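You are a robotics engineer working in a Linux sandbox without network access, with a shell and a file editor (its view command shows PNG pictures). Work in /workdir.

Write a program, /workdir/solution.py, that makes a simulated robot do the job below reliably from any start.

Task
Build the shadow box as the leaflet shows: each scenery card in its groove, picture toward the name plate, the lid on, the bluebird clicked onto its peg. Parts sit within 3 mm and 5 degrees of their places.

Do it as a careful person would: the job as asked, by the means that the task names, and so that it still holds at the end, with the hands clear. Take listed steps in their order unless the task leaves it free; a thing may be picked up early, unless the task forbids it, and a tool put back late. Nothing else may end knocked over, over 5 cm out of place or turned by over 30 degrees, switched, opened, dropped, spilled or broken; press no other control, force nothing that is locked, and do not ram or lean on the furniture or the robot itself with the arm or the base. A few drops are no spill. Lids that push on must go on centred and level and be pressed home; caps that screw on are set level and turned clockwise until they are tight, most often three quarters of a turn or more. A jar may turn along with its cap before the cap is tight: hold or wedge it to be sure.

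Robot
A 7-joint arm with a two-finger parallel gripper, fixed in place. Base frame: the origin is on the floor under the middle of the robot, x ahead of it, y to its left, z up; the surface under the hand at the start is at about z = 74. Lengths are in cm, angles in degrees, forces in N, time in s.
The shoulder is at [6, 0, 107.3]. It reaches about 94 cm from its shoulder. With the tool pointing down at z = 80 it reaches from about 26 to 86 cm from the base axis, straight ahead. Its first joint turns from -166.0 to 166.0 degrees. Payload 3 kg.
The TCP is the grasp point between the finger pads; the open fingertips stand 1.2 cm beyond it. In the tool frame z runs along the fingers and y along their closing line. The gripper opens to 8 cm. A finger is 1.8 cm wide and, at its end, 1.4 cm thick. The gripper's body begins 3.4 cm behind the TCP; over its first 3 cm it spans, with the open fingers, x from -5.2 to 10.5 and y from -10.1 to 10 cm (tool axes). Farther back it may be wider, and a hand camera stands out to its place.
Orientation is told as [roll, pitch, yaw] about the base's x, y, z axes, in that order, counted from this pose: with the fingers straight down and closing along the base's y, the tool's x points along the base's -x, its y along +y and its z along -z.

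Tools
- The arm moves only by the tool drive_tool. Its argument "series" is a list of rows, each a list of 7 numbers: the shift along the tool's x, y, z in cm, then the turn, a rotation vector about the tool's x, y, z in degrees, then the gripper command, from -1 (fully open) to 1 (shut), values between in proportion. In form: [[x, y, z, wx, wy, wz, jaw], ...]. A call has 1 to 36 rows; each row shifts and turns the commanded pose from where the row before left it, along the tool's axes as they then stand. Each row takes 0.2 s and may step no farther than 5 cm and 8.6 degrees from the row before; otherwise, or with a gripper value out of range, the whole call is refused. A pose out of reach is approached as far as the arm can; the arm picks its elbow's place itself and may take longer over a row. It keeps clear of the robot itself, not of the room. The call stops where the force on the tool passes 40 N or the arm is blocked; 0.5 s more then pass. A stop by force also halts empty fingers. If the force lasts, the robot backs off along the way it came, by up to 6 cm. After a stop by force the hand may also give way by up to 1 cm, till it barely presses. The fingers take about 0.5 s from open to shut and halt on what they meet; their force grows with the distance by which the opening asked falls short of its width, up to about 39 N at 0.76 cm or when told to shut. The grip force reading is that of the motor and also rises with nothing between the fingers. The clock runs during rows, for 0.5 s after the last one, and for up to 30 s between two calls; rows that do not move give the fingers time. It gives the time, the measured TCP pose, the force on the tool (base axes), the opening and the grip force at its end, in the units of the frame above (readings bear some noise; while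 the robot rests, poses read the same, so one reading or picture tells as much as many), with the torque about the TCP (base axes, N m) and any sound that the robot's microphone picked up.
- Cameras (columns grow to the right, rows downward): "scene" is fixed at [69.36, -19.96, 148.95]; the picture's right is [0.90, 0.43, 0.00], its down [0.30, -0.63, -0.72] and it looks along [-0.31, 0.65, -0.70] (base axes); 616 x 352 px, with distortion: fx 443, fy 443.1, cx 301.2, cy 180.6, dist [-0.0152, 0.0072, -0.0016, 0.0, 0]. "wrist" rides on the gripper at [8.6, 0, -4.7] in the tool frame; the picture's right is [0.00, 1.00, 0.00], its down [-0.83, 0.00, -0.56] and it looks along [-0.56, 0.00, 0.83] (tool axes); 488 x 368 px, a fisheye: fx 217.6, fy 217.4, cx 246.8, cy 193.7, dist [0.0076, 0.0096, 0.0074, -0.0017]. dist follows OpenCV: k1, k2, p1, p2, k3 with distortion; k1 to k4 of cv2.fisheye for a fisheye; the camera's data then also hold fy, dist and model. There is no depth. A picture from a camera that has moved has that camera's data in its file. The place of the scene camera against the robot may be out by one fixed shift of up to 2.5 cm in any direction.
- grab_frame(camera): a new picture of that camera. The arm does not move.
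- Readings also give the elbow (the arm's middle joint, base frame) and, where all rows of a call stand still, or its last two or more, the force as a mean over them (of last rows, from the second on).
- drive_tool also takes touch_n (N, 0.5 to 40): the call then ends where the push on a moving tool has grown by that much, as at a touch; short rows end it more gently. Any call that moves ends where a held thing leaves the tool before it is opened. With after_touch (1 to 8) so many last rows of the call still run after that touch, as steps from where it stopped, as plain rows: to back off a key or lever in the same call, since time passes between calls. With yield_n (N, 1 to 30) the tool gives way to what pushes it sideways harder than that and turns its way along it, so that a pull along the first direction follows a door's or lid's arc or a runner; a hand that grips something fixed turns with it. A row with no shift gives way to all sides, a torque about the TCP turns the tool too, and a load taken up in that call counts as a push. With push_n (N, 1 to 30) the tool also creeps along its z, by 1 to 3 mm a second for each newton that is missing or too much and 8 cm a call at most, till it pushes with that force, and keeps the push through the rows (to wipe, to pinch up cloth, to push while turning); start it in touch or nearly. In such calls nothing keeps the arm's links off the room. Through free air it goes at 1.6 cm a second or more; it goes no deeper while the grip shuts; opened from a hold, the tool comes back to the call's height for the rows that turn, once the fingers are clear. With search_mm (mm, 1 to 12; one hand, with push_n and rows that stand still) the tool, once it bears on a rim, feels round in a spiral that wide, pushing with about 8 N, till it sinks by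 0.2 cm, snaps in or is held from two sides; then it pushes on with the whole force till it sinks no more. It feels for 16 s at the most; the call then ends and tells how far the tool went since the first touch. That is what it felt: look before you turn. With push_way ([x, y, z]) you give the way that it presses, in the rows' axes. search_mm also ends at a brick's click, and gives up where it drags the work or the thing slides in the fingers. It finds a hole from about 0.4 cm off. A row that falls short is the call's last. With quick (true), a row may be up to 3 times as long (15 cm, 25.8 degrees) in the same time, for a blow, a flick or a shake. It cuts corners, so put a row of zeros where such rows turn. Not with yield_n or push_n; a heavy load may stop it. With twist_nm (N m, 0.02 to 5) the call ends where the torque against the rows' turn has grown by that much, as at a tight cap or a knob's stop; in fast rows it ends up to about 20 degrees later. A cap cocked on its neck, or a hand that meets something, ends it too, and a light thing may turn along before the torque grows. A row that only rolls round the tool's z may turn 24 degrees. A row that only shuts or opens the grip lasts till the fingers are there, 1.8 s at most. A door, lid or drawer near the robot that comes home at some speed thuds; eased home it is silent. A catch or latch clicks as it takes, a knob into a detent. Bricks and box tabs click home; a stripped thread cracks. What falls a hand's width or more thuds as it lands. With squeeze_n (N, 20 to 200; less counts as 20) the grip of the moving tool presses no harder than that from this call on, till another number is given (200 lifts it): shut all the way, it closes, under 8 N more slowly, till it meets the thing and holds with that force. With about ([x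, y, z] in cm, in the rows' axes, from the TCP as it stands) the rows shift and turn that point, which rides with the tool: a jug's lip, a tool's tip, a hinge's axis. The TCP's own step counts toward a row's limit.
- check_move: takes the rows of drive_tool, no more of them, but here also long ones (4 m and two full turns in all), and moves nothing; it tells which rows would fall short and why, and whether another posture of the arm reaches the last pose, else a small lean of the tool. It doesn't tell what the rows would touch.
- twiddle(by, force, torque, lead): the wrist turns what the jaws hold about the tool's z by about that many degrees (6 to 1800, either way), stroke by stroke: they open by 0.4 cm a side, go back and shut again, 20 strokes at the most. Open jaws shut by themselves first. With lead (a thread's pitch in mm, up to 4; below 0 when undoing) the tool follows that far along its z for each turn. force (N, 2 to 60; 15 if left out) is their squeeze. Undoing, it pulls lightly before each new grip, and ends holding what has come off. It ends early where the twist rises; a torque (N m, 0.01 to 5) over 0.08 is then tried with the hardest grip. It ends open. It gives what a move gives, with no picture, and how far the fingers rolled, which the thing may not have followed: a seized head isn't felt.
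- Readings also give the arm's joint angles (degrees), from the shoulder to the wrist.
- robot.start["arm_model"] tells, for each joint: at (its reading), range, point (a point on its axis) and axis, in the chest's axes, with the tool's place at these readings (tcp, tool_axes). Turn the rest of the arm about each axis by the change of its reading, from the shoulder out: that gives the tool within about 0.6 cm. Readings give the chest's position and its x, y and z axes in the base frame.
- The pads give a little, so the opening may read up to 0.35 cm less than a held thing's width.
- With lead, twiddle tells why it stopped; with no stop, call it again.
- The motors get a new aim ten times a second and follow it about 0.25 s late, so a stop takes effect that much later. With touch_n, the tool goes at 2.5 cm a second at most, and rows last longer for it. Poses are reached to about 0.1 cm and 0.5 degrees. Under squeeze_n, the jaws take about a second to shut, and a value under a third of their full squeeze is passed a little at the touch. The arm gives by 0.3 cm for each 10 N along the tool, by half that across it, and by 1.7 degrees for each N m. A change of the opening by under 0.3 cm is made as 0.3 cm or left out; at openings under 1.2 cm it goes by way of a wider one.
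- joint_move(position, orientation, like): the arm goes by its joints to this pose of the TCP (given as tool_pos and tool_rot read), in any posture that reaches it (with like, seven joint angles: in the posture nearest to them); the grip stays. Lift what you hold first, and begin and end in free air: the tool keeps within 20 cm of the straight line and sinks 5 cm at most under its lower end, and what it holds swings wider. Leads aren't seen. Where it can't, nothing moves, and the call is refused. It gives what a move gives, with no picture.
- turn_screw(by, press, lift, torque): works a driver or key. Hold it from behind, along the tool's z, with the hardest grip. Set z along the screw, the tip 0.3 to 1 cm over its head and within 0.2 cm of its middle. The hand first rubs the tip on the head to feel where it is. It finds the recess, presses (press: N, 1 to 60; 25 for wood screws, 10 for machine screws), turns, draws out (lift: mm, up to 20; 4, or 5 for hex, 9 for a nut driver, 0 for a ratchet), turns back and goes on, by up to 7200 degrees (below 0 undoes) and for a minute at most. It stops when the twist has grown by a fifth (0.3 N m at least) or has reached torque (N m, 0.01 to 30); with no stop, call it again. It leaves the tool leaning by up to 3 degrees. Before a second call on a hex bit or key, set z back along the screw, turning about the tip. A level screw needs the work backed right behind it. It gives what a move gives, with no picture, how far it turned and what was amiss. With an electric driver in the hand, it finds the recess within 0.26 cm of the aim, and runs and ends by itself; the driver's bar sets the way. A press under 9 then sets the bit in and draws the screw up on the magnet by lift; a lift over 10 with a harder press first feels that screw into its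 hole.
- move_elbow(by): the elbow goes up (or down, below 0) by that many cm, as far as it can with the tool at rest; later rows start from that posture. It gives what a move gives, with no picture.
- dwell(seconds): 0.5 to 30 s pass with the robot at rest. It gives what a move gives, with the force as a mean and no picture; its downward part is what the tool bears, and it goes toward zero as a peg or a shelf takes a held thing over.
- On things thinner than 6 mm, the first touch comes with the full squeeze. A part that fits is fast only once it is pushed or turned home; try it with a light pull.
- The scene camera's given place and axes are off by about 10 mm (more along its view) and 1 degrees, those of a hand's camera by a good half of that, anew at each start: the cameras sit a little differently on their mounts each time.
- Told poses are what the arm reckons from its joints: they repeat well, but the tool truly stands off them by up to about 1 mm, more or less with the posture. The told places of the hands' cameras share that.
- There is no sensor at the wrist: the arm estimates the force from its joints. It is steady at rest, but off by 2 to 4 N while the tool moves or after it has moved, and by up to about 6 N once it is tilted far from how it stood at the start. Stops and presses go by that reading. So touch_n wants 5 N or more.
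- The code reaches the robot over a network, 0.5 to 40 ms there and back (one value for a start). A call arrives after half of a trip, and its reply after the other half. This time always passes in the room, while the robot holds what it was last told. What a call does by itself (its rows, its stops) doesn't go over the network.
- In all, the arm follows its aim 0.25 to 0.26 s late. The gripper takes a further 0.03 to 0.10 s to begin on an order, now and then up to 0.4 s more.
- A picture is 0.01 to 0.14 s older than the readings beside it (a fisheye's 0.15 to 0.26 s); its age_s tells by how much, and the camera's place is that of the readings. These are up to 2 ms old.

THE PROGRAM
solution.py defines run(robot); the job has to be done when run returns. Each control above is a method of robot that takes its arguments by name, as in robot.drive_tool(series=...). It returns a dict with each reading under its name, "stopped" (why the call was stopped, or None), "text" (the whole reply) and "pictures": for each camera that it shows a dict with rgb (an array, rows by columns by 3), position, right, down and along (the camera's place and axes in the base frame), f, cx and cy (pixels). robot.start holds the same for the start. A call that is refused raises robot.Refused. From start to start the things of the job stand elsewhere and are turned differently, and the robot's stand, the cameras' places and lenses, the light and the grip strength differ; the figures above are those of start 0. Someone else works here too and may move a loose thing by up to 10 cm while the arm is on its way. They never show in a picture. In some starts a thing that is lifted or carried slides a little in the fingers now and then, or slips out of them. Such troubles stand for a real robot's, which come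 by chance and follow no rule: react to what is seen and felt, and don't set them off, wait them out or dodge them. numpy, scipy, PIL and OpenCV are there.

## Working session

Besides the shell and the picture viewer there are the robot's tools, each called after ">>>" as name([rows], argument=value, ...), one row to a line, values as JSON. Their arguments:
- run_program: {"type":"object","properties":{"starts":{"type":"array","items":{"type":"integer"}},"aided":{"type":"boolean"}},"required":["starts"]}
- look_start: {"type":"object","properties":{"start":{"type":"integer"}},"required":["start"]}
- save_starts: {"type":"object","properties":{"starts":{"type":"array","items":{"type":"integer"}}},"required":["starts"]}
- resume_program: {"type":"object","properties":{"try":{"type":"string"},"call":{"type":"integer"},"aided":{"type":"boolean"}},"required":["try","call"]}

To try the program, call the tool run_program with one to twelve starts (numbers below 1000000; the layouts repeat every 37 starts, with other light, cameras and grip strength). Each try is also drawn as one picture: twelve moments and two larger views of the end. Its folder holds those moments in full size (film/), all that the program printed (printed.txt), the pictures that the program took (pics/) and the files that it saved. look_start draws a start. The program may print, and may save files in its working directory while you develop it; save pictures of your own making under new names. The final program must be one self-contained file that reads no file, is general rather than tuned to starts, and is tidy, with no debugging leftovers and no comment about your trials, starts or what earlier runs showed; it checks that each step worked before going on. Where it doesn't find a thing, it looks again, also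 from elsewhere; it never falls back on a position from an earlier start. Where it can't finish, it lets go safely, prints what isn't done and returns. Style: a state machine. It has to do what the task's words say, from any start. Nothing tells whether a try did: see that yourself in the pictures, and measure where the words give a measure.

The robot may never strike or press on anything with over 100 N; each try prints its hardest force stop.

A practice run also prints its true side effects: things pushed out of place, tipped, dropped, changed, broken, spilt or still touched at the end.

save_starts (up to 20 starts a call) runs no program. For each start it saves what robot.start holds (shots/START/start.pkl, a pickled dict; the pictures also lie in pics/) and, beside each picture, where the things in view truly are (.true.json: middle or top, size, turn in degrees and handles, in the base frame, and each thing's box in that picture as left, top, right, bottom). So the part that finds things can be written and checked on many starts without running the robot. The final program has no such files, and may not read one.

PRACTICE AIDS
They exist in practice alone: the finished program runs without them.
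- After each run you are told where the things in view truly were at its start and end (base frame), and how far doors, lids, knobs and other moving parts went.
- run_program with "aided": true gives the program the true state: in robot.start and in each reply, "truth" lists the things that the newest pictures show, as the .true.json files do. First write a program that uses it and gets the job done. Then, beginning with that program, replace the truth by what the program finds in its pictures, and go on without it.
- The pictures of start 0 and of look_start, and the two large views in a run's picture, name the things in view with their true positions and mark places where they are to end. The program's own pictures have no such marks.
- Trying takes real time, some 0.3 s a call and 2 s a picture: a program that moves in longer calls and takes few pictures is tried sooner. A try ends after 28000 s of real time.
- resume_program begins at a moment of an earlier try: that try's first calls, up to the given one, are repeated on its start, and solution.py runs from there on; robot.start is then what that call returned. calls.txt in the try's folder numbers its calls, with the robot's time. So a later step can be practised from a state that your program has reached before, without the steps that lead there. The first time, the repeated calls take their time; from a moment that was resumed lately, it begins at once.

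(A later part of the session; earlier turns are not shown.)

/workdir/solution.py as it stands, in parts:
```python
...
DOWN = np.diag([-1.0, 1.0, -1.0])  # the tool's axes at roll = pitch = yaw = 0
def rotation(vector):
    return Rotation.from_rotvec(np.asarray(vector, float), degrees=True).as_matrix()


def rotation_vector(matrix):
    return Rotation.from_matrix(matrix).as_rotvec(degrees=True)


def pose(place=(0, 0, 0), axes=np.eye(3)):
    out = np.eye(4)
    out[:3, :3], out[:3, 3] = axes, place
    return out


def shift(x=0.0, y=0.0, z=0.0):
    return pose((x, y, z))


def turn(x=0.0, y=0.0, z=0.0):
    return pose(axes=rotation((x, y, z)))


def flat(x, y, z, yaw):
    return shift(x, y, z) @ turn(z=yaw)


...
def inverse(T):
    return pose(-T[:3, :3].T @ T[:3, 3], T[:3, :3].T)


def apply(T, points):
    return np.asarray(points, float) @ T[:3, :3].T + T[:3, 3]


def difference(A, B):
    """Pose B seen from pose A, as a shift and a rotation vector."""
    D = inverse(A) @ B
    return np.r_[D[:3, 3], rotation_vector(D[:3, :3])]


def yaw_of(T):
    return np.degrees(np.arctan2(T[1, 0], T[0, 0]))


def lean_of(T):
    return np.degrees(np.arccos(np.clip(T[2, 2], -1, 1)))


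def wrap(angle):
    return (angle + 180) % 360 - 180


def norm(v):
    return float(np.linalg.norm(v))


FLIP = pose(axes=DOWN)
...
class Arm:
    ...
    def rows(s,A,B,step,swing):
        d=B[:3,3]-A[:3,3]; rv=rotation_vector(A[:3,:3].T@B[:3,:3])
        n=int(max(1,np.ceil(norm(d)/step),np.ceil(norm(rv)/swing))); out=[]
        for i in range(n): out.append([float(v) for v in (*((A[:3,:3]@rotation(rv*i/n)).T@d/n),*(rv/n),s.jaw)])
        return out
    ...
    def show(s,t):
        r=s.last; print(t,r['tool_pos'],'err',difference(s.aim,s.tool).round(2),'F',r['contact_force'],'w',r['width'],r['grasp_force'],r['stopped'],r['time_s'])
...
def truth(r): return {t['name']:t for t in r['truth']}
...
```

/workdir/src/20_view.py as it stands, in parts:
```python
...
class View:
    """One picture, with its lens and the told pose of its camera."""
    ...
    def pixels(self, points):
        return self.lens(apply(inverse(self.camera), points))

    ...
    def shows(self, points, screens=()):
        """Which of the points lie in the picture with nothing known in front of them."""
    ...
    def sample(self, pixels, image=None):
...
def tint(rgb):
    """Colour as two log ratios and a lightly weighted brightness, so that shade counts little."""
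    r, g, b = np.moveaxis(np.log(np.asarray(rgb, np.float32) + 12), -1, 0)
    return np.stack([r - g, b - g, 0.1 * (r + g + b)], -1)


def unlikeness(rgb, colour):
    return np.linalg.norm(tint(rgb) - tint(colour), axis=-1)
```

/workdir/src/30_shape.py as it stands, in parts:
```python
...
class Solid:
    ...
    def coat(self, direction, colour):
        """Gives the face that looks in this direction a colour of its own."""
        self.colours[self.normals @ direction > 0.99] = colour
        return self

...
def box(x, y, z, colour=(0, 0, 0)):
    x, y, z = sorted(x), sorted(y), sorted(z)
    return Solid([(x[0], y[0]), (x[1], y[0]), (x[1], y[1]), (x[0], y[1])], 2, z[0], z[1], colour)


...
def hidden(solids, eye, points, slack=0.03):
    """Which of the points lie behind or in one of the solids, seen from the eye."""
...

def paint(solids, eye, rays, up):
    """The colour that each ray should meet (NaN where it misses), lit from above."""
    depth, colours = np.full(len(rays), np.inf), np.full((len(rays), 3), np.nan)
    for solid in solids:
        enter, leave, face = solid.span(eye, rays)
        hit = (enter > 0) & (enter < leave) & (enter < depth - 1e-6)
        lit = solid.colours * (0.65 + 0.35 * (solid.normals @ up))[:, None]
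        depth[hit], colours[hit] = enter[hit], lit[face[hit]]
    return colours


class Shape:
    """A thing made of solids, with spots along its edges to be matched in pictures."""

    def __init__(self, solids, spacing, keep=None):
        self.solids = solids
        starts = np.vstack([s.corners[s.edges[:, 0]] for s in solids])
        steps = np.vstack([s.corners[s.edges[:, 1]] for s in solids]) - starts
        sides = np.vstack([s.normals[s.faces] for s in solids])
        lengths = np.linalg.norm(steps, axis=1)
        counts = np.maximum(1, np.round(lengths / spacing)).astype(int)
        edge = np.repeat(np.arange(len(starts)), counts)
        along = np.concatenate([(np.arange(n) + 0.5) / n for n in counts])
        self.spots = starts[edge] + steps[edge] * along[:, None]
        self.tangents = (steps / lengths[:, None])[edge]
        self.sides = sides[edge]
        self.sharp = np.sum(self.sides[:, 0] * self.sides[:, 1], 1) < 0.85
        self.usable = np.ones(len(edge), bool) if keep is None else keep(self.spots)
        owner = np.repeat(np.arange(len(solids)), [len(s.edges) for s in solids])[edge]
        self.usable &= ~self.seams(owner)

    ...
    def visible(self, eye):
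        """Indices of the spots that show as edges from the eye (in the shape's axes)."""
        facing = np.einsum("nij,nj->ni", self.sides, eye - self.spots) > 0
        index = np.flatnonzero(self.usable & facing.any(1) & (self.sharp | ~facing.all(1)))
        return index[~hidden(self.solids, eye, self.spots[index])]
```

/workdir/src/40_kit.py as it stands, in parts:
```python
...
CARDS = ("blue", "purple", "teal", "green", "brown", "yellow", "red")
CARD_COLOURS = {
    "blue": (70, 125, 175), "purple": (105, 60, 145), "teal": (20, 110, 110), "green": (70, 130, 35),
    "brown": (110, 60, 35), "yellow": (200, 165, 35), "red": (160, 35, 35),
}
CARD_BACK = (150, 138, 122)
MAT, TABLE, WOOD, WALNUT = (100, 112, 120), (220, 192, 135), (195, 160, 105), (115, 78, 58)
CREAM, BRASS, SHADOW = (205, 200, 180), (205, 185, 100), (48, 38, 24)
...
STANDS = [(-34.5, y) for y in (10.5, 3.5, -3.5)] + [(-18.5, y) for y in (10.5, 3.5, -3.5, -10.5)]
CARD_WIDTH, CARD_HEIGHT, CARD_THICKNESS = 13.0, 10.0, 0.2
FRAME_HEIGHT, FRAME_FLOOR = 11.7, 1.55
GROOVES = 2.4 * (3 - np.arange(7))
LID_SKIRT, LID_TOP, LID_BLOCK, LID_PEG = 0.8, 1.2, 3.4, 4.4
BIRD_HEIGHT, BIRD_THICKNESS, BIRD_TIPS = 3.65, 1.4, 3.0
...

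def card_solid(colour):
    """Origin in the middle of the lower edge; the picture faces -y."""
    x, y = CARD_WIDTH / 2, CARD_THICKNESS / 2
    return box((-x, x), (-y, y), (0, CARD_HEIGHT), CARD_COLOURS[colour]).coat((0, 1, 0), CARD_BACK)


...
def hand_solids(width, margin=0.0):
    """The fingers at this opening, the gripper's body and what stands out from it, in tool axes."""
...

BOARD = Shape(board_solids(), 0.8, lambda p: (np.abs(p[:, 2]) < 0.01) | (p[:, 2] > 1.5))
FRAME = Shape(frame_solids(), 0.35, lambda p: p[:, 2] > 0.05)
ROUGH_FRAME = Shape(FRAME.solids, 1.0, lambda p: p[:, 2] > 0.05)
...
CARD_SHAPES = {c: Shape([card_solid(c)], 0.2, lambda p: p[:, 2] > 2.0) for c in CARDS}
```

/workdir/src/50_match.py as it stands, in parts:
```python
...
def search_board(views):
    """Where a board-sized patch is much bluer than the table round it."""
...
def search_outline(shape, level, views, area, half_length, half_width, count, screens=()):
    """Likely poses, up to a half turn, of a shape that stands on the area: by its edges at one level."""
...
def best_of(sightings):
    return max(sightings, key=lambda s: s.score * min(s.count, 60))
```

View /workdir/work/a.png

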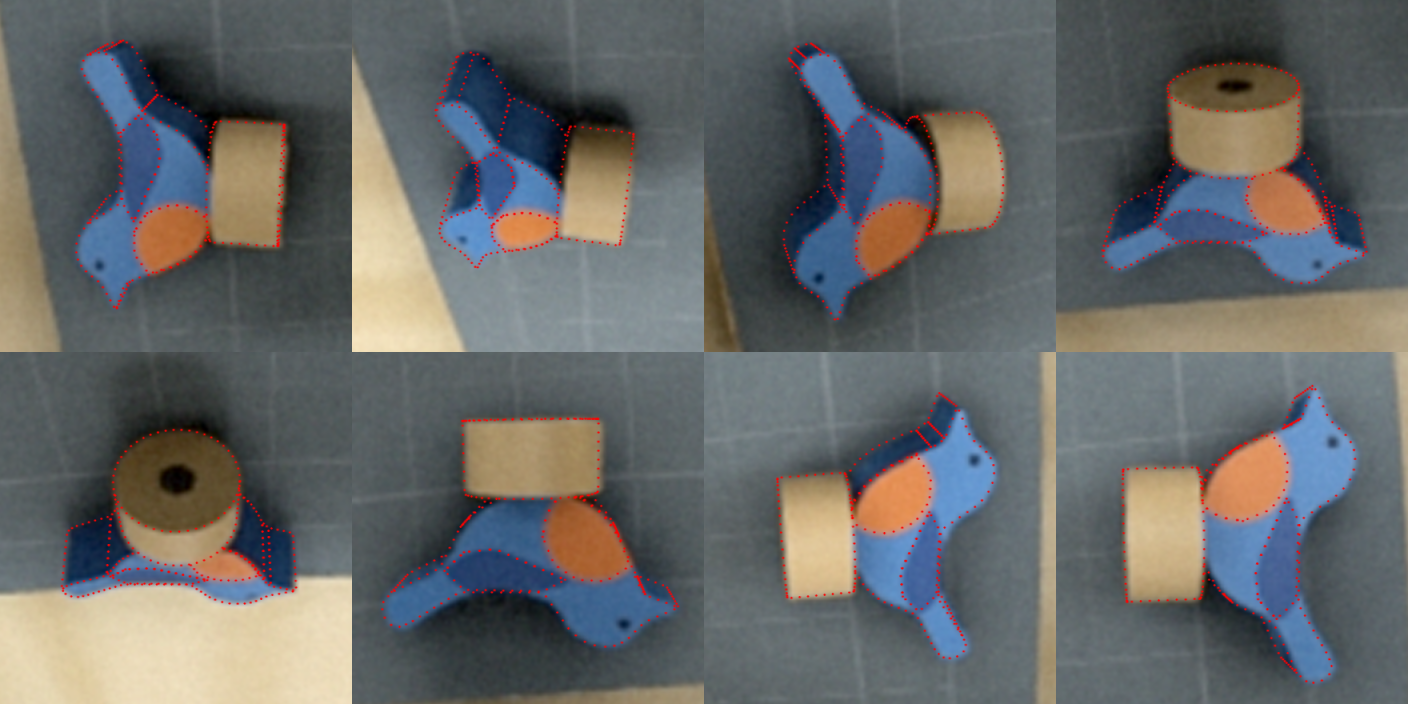

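```bash
cd /workdir; python3 - <<'E'
import re
p='src/30_shape.py'; s=open(p).read()
s=s.replace('''    def __init__(self, solids, spacing, keep=None):
        self.solids = solids
''','''    def __init__(self, solids, spacing, keep=None):
        self.solids = solids
        self.cover = []  # solids that ride with the thing and only hide parts of it
''')
s=s.replace("hidden(self.solids, eye, self.spots[index])","hidden(self.solids + self.cover, eye, self.spots[index])")
s=s.replace('''def paint(solids''','''def gap(first, first_place, second, second_place):
    """How far apart two sets of boxes are at the least (below zero where they overlap)."""
    least = np.inf
    for a in first:
        a_corners, a_normals = apply(first_place, a.corners), a.normals @ first_place[:3, :3].T
        for b in second:
            b_corners, b_normals = apply(second_place, b.corners), b.normals @ second_place[:3, :3].T
            axes = np.vstack([a_normals, -b_normals, np.cross(a_normals[:, None], b_normals).reshape(-1, 3)])
            lengths = np.linalg.norm(axes, axis=1)
            axes = (axes[lengths > 0.01] / lengths[lengths > 0.01, None]).T
            least = min(least, np.max((b_corners @ axes).min(0) - (a_corners @ axes).max(0)))
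    return least


def paint(solids''')
open(p,'w').write(s)
p='src/40_kit.py'; s=open(p).read()
s=s.replace('''def card_solid(colour):
    """Origin in the middle of the lower edge; the picture faces -y."""
    x, y = CARD_WIDTH / 2, CARD_THICKNESS / 2
    return box((-x, x), (-y, y), (0, CARD_HEIGHT), CARD_COLOURS[colour]).coat((0, 1, 0), CARD_BACK)
''','''def card_solid(colour, y=0.0, z=0.0):
    """Origin in the middle of the lower edge; the picture faces -y."""
    x, half = CARD_WIDTH / 2, CARD_THICKNESS / 2
    return box((-x, x), (y - half, y + half), (z, z + CARD_HEIGHT), CARD_COLOURS[colour]).coat((0, 1, 0), CARD_BACK)
''')
s=s.replace('''BOARD = Shape(''','''CAMERA_PLACE = np.array([8.56, 0.0, -4.77])
SIGHT_LINE = rotation((0, -20, 0))[:, 2]  # a direction well inside the wrist picture
WRIST_SOLIDS = [box((2.4, 10.5), (-2.8, 2.8), (-12, -5.8)), box((2.4, 12.2), (-2.8, 2.8), (-12, -7.5)),
                box((-5.5, 5.5), (-5.5, 5.5), (-28, -10.5))]

# Coarse stand-ins, for keeping clear of things.
FRAME_BULK = [box((-7.6, 7.6), (-8.6, 8.6), (0, FRAME_HEIGHT)), box((-6, 6), (-10.4, -8.6), (0, 1.3))]
LID_BULK = [box((-8.2, 8.2), (-9.2, 9.2), (0, LID_TOP)), box((-1.1, 1.1), (-2.4, 2.4), (0, LID_PEG))]
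BIRD_BULK = [box((-2.5, 2.4), (-1.1, 1.1), (0, BIRD_HEIGHT))]
STAND_BULK = [box((x - 4.55, x + 4.55), (y - 1.22, y + 1.22), (0, 1.6)) for x, y in STANDS]

BOARD = Shape(''')
open(p,'w').write(s)
E
cat > src/60_arm.py <<'E'


# ---------------------------------------------------------------- the arm


class Setback(Exception):
    """A step did not work as it should."""


def heading_and_tilt(T):
    """A tool orientation as a turn about the vertical and a tilt away from straight down."""
    _, _, z, w = Rotation.from_matrix(T[:3, :3] @ DOWN).as_quat()
    heading = wrap(2 * np.degrees(np.arctan2(z, w)))
    return heading, rotation_vector(rotation((0, 0, -heading)) @ T[:3, :3] @ DOWN)


class Arm:
    """Moves of the tool. Each is planned from the measured pose, which takes out steady errors."""

    WRIST_BACK, WRIST_ASIDE, STRETCH = 20.7, 8.8, 70.8
    ROLL_MIDDLE, ROLL_PLAY = -45.0, 160.0

    def __init__(self, robot):
        self.robot, self.reading = robot, robot.start
        self.jaw = float(np.clip(1 - self.width / 4, -1, 1))
        self.shoulder = np.add(robot.start["chest position"], robot.start["arm_model"]["point"][0])

    @property
    def tool(self):
        turned = Rotation.from_euler("xyz", self.reading["tool_rot"], degrees=True).as_matrix()
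        return pose(self.reading["tool_pos"], turned @ DOWN)

    @property
    def width(self):
        return self.reading["width"]

    def azimuth(self, point):
        return np.degrees(np.arctan2(point[1] - self.shoulder[1], point[0] - self.shoulder[0]))

    def posture(self, T):
        """How far the wrist is from the shoulder, and the last joint from the middle of its range."""
        x, y, z = apply(inverse(T), self.shoulder) + (0, 0, self.WRIST_BACK)
        return np.hypot(np.hypot(x, y) - self.WRIST_ASIDE, z), wrap(np.degrees(np.arctan2(-y, x)) - self.ROLL_MIDDLE)

    def reaches(self, *poses):
        return all(stretch < self.STRETCH and abs(roll) < self.ROLL_PLAY for stretch, roll in map(self.posture, poses))

    def drive(self, rows, **options):
        """Sends the rows; returns why they were stopped, or None."""
        for first in range(0, len(rows), 36):
            self.reading = self.robot.drive_tool(series=rows[first:first + 36], **options)
            if self.reading["stopped"]:
                return self.reading["stopped"]
        return None

    def still(self, count):
        return [[0.0] * 6 + [self.jaw]] * count

    def rows_through(self, poses):
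        poses = [self.tool, *poses]
        return [[*map(float, difference(a, b)), self.jaw] for a, b in zip(poses, poses[1:])]

    @staticmethod
    def line(start, end, step=3.5, swing=7.5):
        way, spin = end[:3, 3] - start[:3, 3], difference(start, end)[3:]
        count = int(np.ceil(max(norm(way) / step, norm(spin) / swing, 1)))
        return [pose(start[:3, 3] + way * t, start[:3, :3] @ rotation(spin * t)) for t in np.arange(1, count + 1) / count]

    def follow(self, poses):
        stopped = self.drive(self.rows_through(poses) + self.still(2))
        if stopped:
            raise Setback(stopped)
        miss = difference(poses[-1], self.tool)
        if norm(miss[:3]) > 1.5 or norm(miss[3:]) > 4:
            raise Setback("the arm fell short of its aim")

    def move(self, *targets, step=3.5, swing=7.5):
        """Goes straight from one target to the next."""
        poses = [self.tool]
        for target in targets:
            poses += self.line(poses[-1], target, step, swing)
        self.follow(poses[1:])

    def feel(self, target, force=6.0, step=0.5):
        """Goes straight to the target unless something is touched on the way; tells whether it was."""
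        return bool(self.drive(self.rows_through(self.line(self.tool, target, step)), touch_n=force))

    def route(self, target, level):
        """Up to the level, over and round the way that the last joint allows, and down to the target."""
        start = self.tool
        high = [shift(z=max(level - T[2, 3], 0)) @ T for T in (start, target)]
        (first, first_tilt), (last, last_tilt) = heading_and_tilt(start), heading_and_tilt(target)
        middle = self.azimuth(start[:3, 3]) - self.reading["joint angles"][6]
        first = middle + wrap(first - middle)
        middle = self.azimuth(target[:3, 3]) - self.ROLL_MIDDLE
        last = middle + wrap(last - middle)
        pivot = min(high, key=lambda T: norm((T[:3, 3] - self.shoulder)[:2]))[:3, 3]
        count = int(np.ceil((abs(last - first) + norm(last_tilt - first_tilt)) / 7.5)) + 1
        spin = [pose(pivot, rotation((0, 0, first + (last - first) * t))
                     @ rotation(first_tilt + (last_tilt - first_tilt) * t) @ DOWN) for t in np.linspace(0, 1, count)]
        poses = [start]
        for corner in (high[0], *spin, high[1], target):
            if norm(difference(poses[-1], corner)) > 0.01:
                poses += self.line(poses[-1], corner, swing=8.0)
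        return poses[1:] or [target]

    def travel(self, target, level):
        self.follow(self.route(target, level))

    def grip(self, opening, squeeze=200):
        self.jaw = float(1 - opening / 4)
        self.drive(self.still(4), squeeze_n=squeeze)

    def gaze(self, point, distance, roll=0.0, sideways=0.0, outward=0.0):
        """A tool pose in reach from which the wrist camera sees the point."""
        facing = rotation((0, 0, self.azimuth(point)))
        for more in range(0, 45, 5):
            axes = facing @ rotation((sideways, -outward - more, 0)) @ rotation((0, 0, -roll)) @ DOWN
            T = pose(point - axes @ (CAMERA_PLACE + distance * SIGHT_LINE), axes)
            if self.posture(T)[0] < self.STRETCH - 2:
                break
        return T
E
cat > src/70_bench.py <<'E'


# ---------------------------------------------------------------- finding the things


def grid(xs, ys, zs):
    return np.stack(np.meshgrid(xs, ys, zs), -1).reshape(-1, 3)


def colours_at(views, points, screens=()):
    """The colours of those of the points that the views show."""
    return np.vstack([view.sample(view.pixels(points[view.shows(points, screens)])) for view in views])


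def upright(T):
    return flat(*T[:3, 3], yaw_of(T))


class Bench:
    """What is known of the things on the table, and the ways of looking for them."""

    def __init__(self, robot, arm):
        self.robot, self.arm = robot, arm
        self.gains, self.mount = np.ones(3), np.eye(4)
        self.board = self.frame = self.lid = self.bird = None
        self.waiting = {}  # colour: pose, of the cards that are not in the frame yet
        self.slotted = []
        self.load = []  # (solids, pose in the tool's axes) of what the hand holds

    # ---- pictures

    def look(self):
        view = View(self.robot.grab_frame(camera="wrist")["pictures"]["wrist"], self.gains)
        view.mount, tool = self.mount, self.arm.tool
        view.screens = [(hand_solids(self.arm.width, 0.3), tool)] + [(s, tool @ held) for s, held in self.load]
        return view

    def look_from(self, target):
        self.arm.travel(target, self.safe_level)
        return self.look()

    @property
    def safe_level(self):
        """The height of the TCP at which the hand and its load pass over everything."""
        hanging = [apply(self.arm.tool @ held, s.corners)[:, 2].min() for solids, held in self.load for s in solids]
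        return self.board[2, 3] + FRAME_HEIGHT + 2.5 + max([8.0] + [self.arm.tool[2, 3] - z for z in hanging])

    def obstacles(self, *but):
        things = {colour: ([card_solid(colour)], place) for colour, place in self.waiting.items()}
        things.update(stands=(STAND_BULK, self.board), frame=(FRAME_BULK, self.frame),
                      lid=(LID_BULK, self.lid), bird=(BIRD_BULK, self.bird))
        return [thing for name, thing in things.items() if name not in but and thing[1] is not None]

    def room(self, tool, opening, *but):
        """The least gap between the hand at this pose and the known things."""
        hand = hand_solids(opening) + WRIST_SOLIDS
        near = [(solids, place) for solids, place in self.obstacles(*but) if norm((place - tool)[:2, 3]) < 50]
        return min([np.inf] + [gap(hand, tool, solids, place) for solids, place in near])

    # ---- the board and the cards

    def overview(self, spread=26.0, distance=38.0, roll=0.0):
        spots = apply(self.board, [(x, 0, 0) for x in (-spread, 0, spread)])
        if norm(spots[0] - self.arm.tool[:3, 3]) > norm(spots[2] - self.arm.tool[:3, 3]):
            spots = spots[::-1]
        return [self.look_from(self.arm.gaze(spot, distance, roll)) for spot in spots]

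    def balance(self, views):
        """Sets the colour gains so that the mat looks as it should."""
        colours = colours_at(views, apply(self.board, grid(np.arange(-40, 41), np.arange(-14, 15), 0)))
        blue = tint(colours) @ (-1, 1, 0)
        gains = MAT / np.median(colours[blue > np.median(blue)], axis=0)
        self.gains = self.gains * gains
        for view in views:
            view.rgb *= np.float32(gains)

    def find_board(self, views):
        rough = search_board(views)
        best = best_of(fit(BOARD, rough @ flat(0, 0, 0, flip), views, (2, 2, 0.01, 0.01, 0.01, 3), (10, 7, 5, 3, 2))
                       for flip in (0, 180))
        if best.score < 0.25:
            raise Setback("the board is not in sight")
        self.board = best.pose

    def sort_cards(self, views):
        """Tells by their colours which card is in which stand, and which way each faces."""
        stands = [self.board @ shift(x, y) for x, y in STANDS]
        screens = [([card_solid(CARDS[0])], place) for place in stands]
        costs = np.zeros((2, len(stands), len(CARDS)))
        for row, place in enumerate(stands):
            for face, y in enumerate((-0.12, 0.12)):
                band = apply(place, grid(np.arange(-5.5, 5.6, 0.5), y, (8.9, 9.2, 9.5)))
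                colours = colours_at(views, band, screens)
                if len(colours) > 10:
                    seen = np.median(colours, axis=0)
                    costs[face, row] += [unlikeness(seen, CARD_COLOURS[colour]) for colour in CARDS]
                    costs[1 - face, row] += unlikeness(seen, CARD_BACK)
        for row, column in zip(*linear_sum_assignment(costs.min(0))):
            self.waiting[CARDS[column]] = stands[row] @ turn(z=180 * costs[:, row, column].argmin())

    # ---- the frame

    def fit_frame(self, start, views, leeway=(1, 1, 0.5, 0.5, 0.5, 4)):
        """The grooves repeat, so fits that start a groove further on compete with the plain one."""
        FRAME.cover = ROUGH_FRAME.cover = [card_solid(c, GROOVES[CARDS.index(c)], FRAME_FLOOR) for c in self.slotted]
        screens = self.obstacles("frame", "stands", "lid", "bird")
        best = best_of(fit(ROUGH_FRAME, start @ shift(y=y), views, leeway, (6, 4, 2), screens) for y in (0, -2.4, 2.4))
        return fit(FRAME, best.pose, views, leeway, (3, 2, 2), screens)

    def search_frame(self, views):
        starts = search_outline(FRAME, FRAME_HEIGHT, views, self.board, 45, 20, 4)
        best = best_of(self.fit_frame(start, views) for start in starts)
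        if best.score < 0.45:
            raise Setback("the frame is not in sight")
        self.frame = self.plate_forward(best.pose, views)

    @staticmethod
    def plate_forward(frame, views):
        """Of the frame's two possible ways round, the one with the name plate where wood and brass show."""
        def plate_likeness(place):
            points = apply(place, grid(np.arange(-5.5, 5.6, 0.5), (-9.9, -9.5, -9.1), 1.25))
            colours = colours_at(views, points, [(FRAME_BULK[:1], place)])
            likeness = unlikeness(colours, MAT) - np.minimum(unlikeness(colours, BRASS), unlikeness(colours, WALNUT))
            return np.sum(likeness) / (len(colours) + 10)

        return max((frame, frame @ turn(z=180)), key=plate_likeness)

    def calibrate(self):
        """Looks at the frame from several sides to learn how the camera sits on the hand."""
        views = []
        for roll, sideways, outward in ((0, 0, 0), (45, 20, 0), (45, -20, 0), (-45, 0, 20), (-135, -20, 0), (-135, 20, 0)):
            views.append(self.look_from(self.arm.gaze(apply(self.frame, (0, 0, 7)), 24, roll, sideways, outward)))
            single = self.fit_frame(self.frame, views[-1:])
            if single.score < 0.55 or norm(difference(self.frame, single.pose)[:3]) > 2.5:
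                raise Setback("the frame has moved")
            joint = fit(FRAME, self.frame if len(views) > 1 else single.pose, views, (1, 1, 0.5, 0.3, 0.3, 3),
                        (10, 6, 4, 2, 2), self.obstacles("frame", "stands", "lid", "bird"), (0.7,) * 6)
            self.frame, self.mount = joint.pose, views[0].mount
        if joint.score < 0.7:
            raise Setback("the views of the frame do not agree")
        self.frame = self.plate_forward(self.frame, views)
E
cat > src/80_job.py <<'E'


# ---------------------------------------------------------------- the job

CARD_GRIP = shift(z=CARD_HEIGHT - 0.3)


class Job:
    def __init__(self, robot):
        self.robot = robot
        self.arm = Arm(robot)
        self.bench = Bench(robot, self.arm)
        self.held = None

    @property
    def colour(self):
        return CARDS[len(self.bench.slotted)]

    def survey(self):
        bench = self.bench
        bench.board = search_board([View(picture) for picture in self.robot.start["pictures"].values()])
        views = bench.overview()
        bench.find_board(views)
        bench.balance(views)
        bench.search_frame(views)
        bench.calibrate()
        for view in views:
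            view.mount = bench.mount
        bench.board = upright(fit(BOARD, bench.board, views, (1, 1, 0.3, 0.1, 0.1, 2), (5, 3, 2, 2)).pose)
        bench.sort_cards(views)
        return self.pick_card

    def groove(self):
        return self.bench.frame @ shift(0, GROOVES[CARDS.index(self.colour)], FRAME_FLOOR)

    def choose_card_grip(self, card):
        for lean, offset in ((0, 0), (0, 2), (0, 3.5), (10, 3.5), (15, 3.5), (20, 4), (25, 4.5), (30, 4.5), (35, 5)):
            for side in (1, -1):
                for spin in (180, 0):
                    grip = shift(x=side * offset) @ CARD_GRIP @ turn(y=side * lean) @ turn(z=spin) @ FLIP
                    tool = card @ grip
                    if self.arm.reaches(tool, shift(z=14) @ tool) and self.bench.room(tool, 2.4, self.colour) > 0.7:
                        return grip, lean
        raise Setback("the card is out of reach")

    def pick_card(self):
        arm, bench, colour = self.arm, self.bench, self.colour
        card = bench.waiting[colour]
        arm.grip(8)
        grip, lean = self.choose_card_grip(card)
        toward = -np.sign(apply(inverse(card), arm.shoulder)[1])
        above = [card @ shift(y=-toward * y, z=8) @ grip for y in (6, 2.5)]
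        views = []
        for T in above:
            arm.travel(T, bench.safe_level if not views else 0)
            views.append(bench.look())
        seen = fit(CARD_SHAPES[colour], card, views, (1, 0.1, 0.05, 3, 0.05, 1), (6, 4, 3, 2, 2), bench.obstacles(colour, "stands"))
        if seen.score < 0.5:
            raise Setback("the card is not in its stand")
        card = upright(seen.pose)
        arm.jaw = 1 - 2.4 / 4
        arm.move(shift(z=2.5) @ card @ grip, step=2)
        if arm.feel(card @ grip):
            raise Setback("the fingers met the card")
        arm.grip(0)
        self.held = inverse(arm.tool) @ card
        bench.look()
        bench.load = [([card_solid(colour)], self.held)]
        del bench.waiting[colour]
        arm.move(shift(z=2) @ arm.tool, step=0.7)
        arm.move(shift(z=bench.safe_level - arm.tool[2, 3]) @ arm.tool)
        bench.look()
        return self.slot_card

    def slot_card(self):
        arm, bench = self.arm, self.bench
        depth = FRAME_HEIGHT - FRAME_FLOOR

        def tool_for(height):
            return shift(z=height) @ self.groove() @ inverse(self.held)

        arm.travel(tool_for(depth + 2.5), bench.safe_level)
        for height in (depth + 1.0, depth + 0.4):
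            seen = bench.fit_frame(bench.frame, [bench.look()], (1, 1, 0.1, 0.03, 0.03, 4))
            if seen.score < 0.6:
                raise Setback("the frame has moved")
            bench.frame = upright(seen.pose)
            arm.move(tool_for(height), step=1)
        bench.look()
        if arm.feel(tool_for(depth - 1.5), step=0.25) or arm.feel(tool_for(0.1)):
            raise Setback("the card does not go in")
        arm.grip(1.25)
        bench.load = []
        bench.slotted.append(self.colour)
        arm.move(shift(z=2) @ arm.tool, shift(z=9) @ arm.tool, step=2)
        bench.look()
        return self.pick_card if len(bench.slotted) < len(CARDS) else None

    def run(self):
        state = self.survey
        while state:
            state = state()


def run(robot):
    Job(robot).run()
E
cat > work/dev_tail.py <<'E'


# ======================= development only
import pickle, sys, time, traceback
np.set_printoptions(suppress=True, linewidth=200, precision=2)
LOG = dict(calls=[], views=[], fits=[])
def _where(depth=2):
    f = sys._getframe(depth); out = []
    while f and len(out) < 3:
        n = f.f_code.co_name
        if n not in ('drive', 'follow', '<genexpr>', '<listcomp>', 'call', 'best_of', 'look', '_look', 'look_from', 'run', '_run', 'travel', 'move') and not n.startswith('_'): out.append(n)
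        if n == 'run': break
        f = f.f_back
    return '<'.join(out)
class Rec:
    def __init__(s, r):
        s._r = r; s.start = r.start; s.Refused = r.Refused; s.n = 0; s.truth = {}
        s._t(r.start)
    def _t(s, out):
        for t in out.get('truth') or []: s.truth[t['name']] = t
    def __getattr__(s, name):
        fn = getattr(s._r, name)
        def call(**k):
            out = fn(**k); s.n += 1; s._t(out)
            LOG['calls'].append((name, k, dict(out), _where()))
            if name == 'grab_frame': pass
            elif name == 'check_move':
                if VERBOSE > 1: print(f'#{s.n} check_move', out['text'])
            else:
                o = {a: b for a, b in k.items() if a != 'series'}
                if VERBOSE > 1 or out['stopped'] or 'sound' in out['text'].lower():
                    print(f"#{s.n} {out['time_s']:.0f}s {_where()} {len(k.get('series', []))}r {o or ''} p{out['tool_pos']} r{out['tool_rot']} F{out['contact_force']} w{out['width']} q7 {out['joint angles'][6]}", out['stopped'] or '', [(a, b) for a, b in out.items() if 'sound' in a or 'heard' in a] or '')
            return out
        return call
_look0 = Bench.look
def _look(self, *a, **k):
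    v = _look0(self, *a, **k); v.index = len(LOG['views'])
    LOG['views'].append(dict(call=len(LOG['calls']) - 1, where=_where(), mount=v.mount, gains=self.gains, tool=self.arm.tool, width=self.arm.width, board=self.board, frame=self.frame, lid=self.lid, bird=self.bird, waiting=dict(self.waiting), slotted=list(self.slotted), load=[h for _, h in self.load]))
    return v
Bench.look = _look
_fit0 = fit
def fit(shape, start, views, *a, **k):
    s = _fit0(shape, start, views, *a, **k)
    name = next((n for n, v in globals().items() if v is shape), None) or next((c for c, v in CARD_SHAPES.items() if v is shape), '?')
    idx = [getattr(v, 'index', -1) for v in views]
    LOG['fits'].append(dict(name=name, start=start, pose=s.pose, score=s.score, count=s.count, views=idx, mount=views[0].mount, where=_where()))
    if not name.startswith('ROUGH') and (VERBOSE or s.score > 0.3):
        print(f'  fit {name} v{idx} {_where()} at {s.pose[:3, 3]} yaw {yaw_of(s.pose):.2f} lean {lean_of(s.pose):.2f} moved {difference(start, s.pose)} score {s.score:.2f} n {s.count}')
    return s
VERBOSE = 2
_run = run
def run(robot):
    rec = Rec(robot); t0 = time.process_time()
    try:
        _run(rec)
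    except Exception:
        traceback.print_exc(file=sys.stdout)
    print('cpu %.0f s, calls %d, views %d' % (time.process_time() - t0, rec.n, len(LOG['views'])))
    LOG['start'] = {k: v for k, v in robot.start.items()}
    for c in LOG['calls']:
        for p in (c[2].get('pictures') or {}).values(): p['rgb'] = cv2.imencode('.png', np.asarray(p['rgb']))[1]
    pickle.dump(LOG, open('log.pkl', 'wb'))
E
cat > work/build.sh <<'E'
#!/bin/bash
# build.sh [final]  -> /workdir/solution.py
cd /workdir
if [ "$1" = final ]; then cat src/*.py > solution.py; else cat src/*.py work/dev_tail.py $1 > solution.py; fi
python3 -c "import ast;ast.parse(open('/workdir/solution.py').read())" && wc -l solution.py
E
chmod +x work/build.sh; work/build.sh; df -h /workdir | tail -1
```

```text
1023 solution.py
/dev/vda        252G  1.6G   80G   2% /
```

>>> run_program(starts=[35], aided=true)

```text
start 35: the program ran to its end; ended at 127 s after 84 calls; force stops 0; side effects: scene pines is still touched; picture: runs/008_start35/film.png
truly, at the start (base frame, cm): shadow box frame middle [42.0, 32.1, 80.7], turned -45.0 degrees; blue scenery card middle [24.6, 63.5, 79.9], turned -45.0 degrees; purple scenery card middle [26.0, 42.3, 79.9], turned -45.0 degrees; teal scenery card middle [14.7, 53.6, 79.9], turned -45.0 degrees; green scenery card middle [35.9, 52.2, 79.9], turned -45.0 degrees; brown scenery card middle [20.9, 37.3, 79.9], turned -45.0 degrees; yellow scenery card middle [19.6, 58.6, 79.9], turned -45.0 degrees; red scenery card middle [30.8, 47.1, 79.9], turned -45.0 degrees; shadow box lid middle [57.8, 18.3, 77.1], turned -45.0 degrees; wooden bluebird middle [63.5, -1.3, 75.9], turned 41.0 degrees; shadow box project board middle [41.6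, 31.7, 75.2], turned -45.0 degrees
truly, at the end (base frame, cm): shadow box frame middle [42.0, 32.1, 80.7], turned -45.0 degrees; blue scenery card middle [47.6, 37.8, 81.5], turned -45.0 degrees; purple scenery card middle [46.0, 36.1, 81.5], turned -45.0 degrees; teal scenery card middle [44.4, 34.3, 91.4], turned 135.0 degrees; green scenery card middle [35.9, 52.2, 79.9], turned -45.0 degrees; brown scenery card middle [20.9, 37.2, 79.9], turned -45.0 degrees; yellow scenery card middle [19.6, 58.6, 79.9], turned -45.0 degrees; red scenery card middle [30.8, 47.1, 79.9], turned -45.0 degrees; shadow box lid middle [57.8, 18.3, 77.1], turned -45.0 degrees; wooden bluebird middle [63.5, -1.3, 75.9], turned 41.0 degrees; shadow box project board middle [41.6, 31.7, 75.2], turned -45.0 degrees; shadow box leaflet middle [61.4, 60.3, 87.3], turned -40.0 degrees
-2.3] w1.23 q7 -105.5  
#63 99s slot_card 7r  p[45.91, 36.01, 95.2] r[-0.4, 0.1, 135.0] F[0.3, -0.8, -0.2] w1.23 q7 -98.0  
#65 101s grip<pick_card 4r {'squeeze_n': 200} p[45.92, 36.01, 95.2] r[-0.4, 0.1, 135.0] F[0.3, -0.8, -0.1] w7.98 q7 -98.0  
#66 105s pick_card 17r  p[10.51, 49.28, 92.54] r[-0.1, -0.1, 134.9] F[0.2, -0.9, -0.5] w7.98 q7 -50.8  
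#68 106s pick_card 5r  p[13.08, 51.81, 92.54] r[0.2, 0.3, 134.9] F[-1.5, -1.1, -0.8] w7.98 q7 -53.8  
  fit teal v[25, 26] pick_card at [14.78 53.53 74.82] yaw 133.81 lean 0.71 moved [ 0.02  0.04 -0.02 -0.71 -0.01 -1.03] score 0.50 n 504
#70 108s pick_card 6r  p[14.8, 53.48, 86.98] r[0.0, 0.0, 133.9] F[-1.5, -0.8, 0.2] w2.45 q7 -56.0  
#71 110s feel<pick_card 5r {'touch_n': 6.0} p[14.75, 53.55, 84.5] r[0.0, 0.0, 133.9] F[-0.3, 0.4, 0.8] w2.45 q7 -56.3  
#72 111s grip<pick_card 4r {'squeeze_n': 200} p[14.75, 53.55, 84.51] r[0.0, 0.0, 133.9] F[-0.2, -0.1, 0.4] w0.14 q7 -56.3  
#74 113s pick_card 5r  p[14.74, 53.5, 86.54] r[0.0, 0.0, 133.6] F[-2.2, -2.1, -1.5] w0.14 q7 -55.5  
#75 114s pick_card 6r  p[14.73, 53.5, 98.77] r[0.0, 0.0, 133.6] F[-0.1, -0.6, 0.0] w0.14 q7 -53.3  
#77 122s slot_card 36r  p[44.37, 34.35, 98.66] r[0.3, 0.0, -44.8] F[-1.0, -2.8, -1.4] w0.14 q7 86.4  
#78 123s slot_card 1r  p[44.37, 34.35, 98.66] r[0.3, 0.1, -45.3] F[-0.7, -2.4, -1.5] w0.14 q7 86.9  
  fit FRAME v[29] fit_frame<slot_card at [42.62 32.58 74.92] yaw -45.29 lean 0.01 moved [ 0.    0.   -0.   -0.   -0.01  0.02] score 0.86 n 1119
#80 124s slot_card 4r  p[44.4, 34.3, 97.32] r[-0.5, 0.0, -45.3] F[-0.8, -2.6, 0.2] w0.14 q7 86.4  
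  fit FRAME v[30] fit_frame<slot_card at [42.61 32.61 74.91] yaw -45.25 lean 0.01 moved [ 0.   -0.   -0.01 -0.01 -0.01  0.  ] score 0.88 n 1137
#82 126s slot_card 3r  p[44.31, 34.28, 96.66] r[0.3, 0.1, -44.8] F[-0.1, -1.0, -1.0] w0.14 q7 85.8  
#84 127s feel<slot_card 8r {'touch_n': 6.0} p[44.31, 34.33, 96.03] r[0.2, 0.0, -45.2] F[-2.1, 0.9, -0.2] w0.14 q7 86.2 stopped in row 6: the force on the tool changed by as much as was asked; the commanded pose now lies on the row's line, as far along as the tool got 
Traceback (most recent call last):
  File "solution.py", line 1016, in run
    _run(rec)
    ~~~~^^^^^
  File "solution.py", line 961, in run
    Job(robot).run()
    ~~~~~~~~~~~~~~^^
  File "solution.py", line 957, in run
    state = state()
  File "solution.py", line 946, in slot_card
    raise Setback("the card does not go in")
<run_path>.Setback: the card does not go in
cpu 8 s, calls 84, views 32
```

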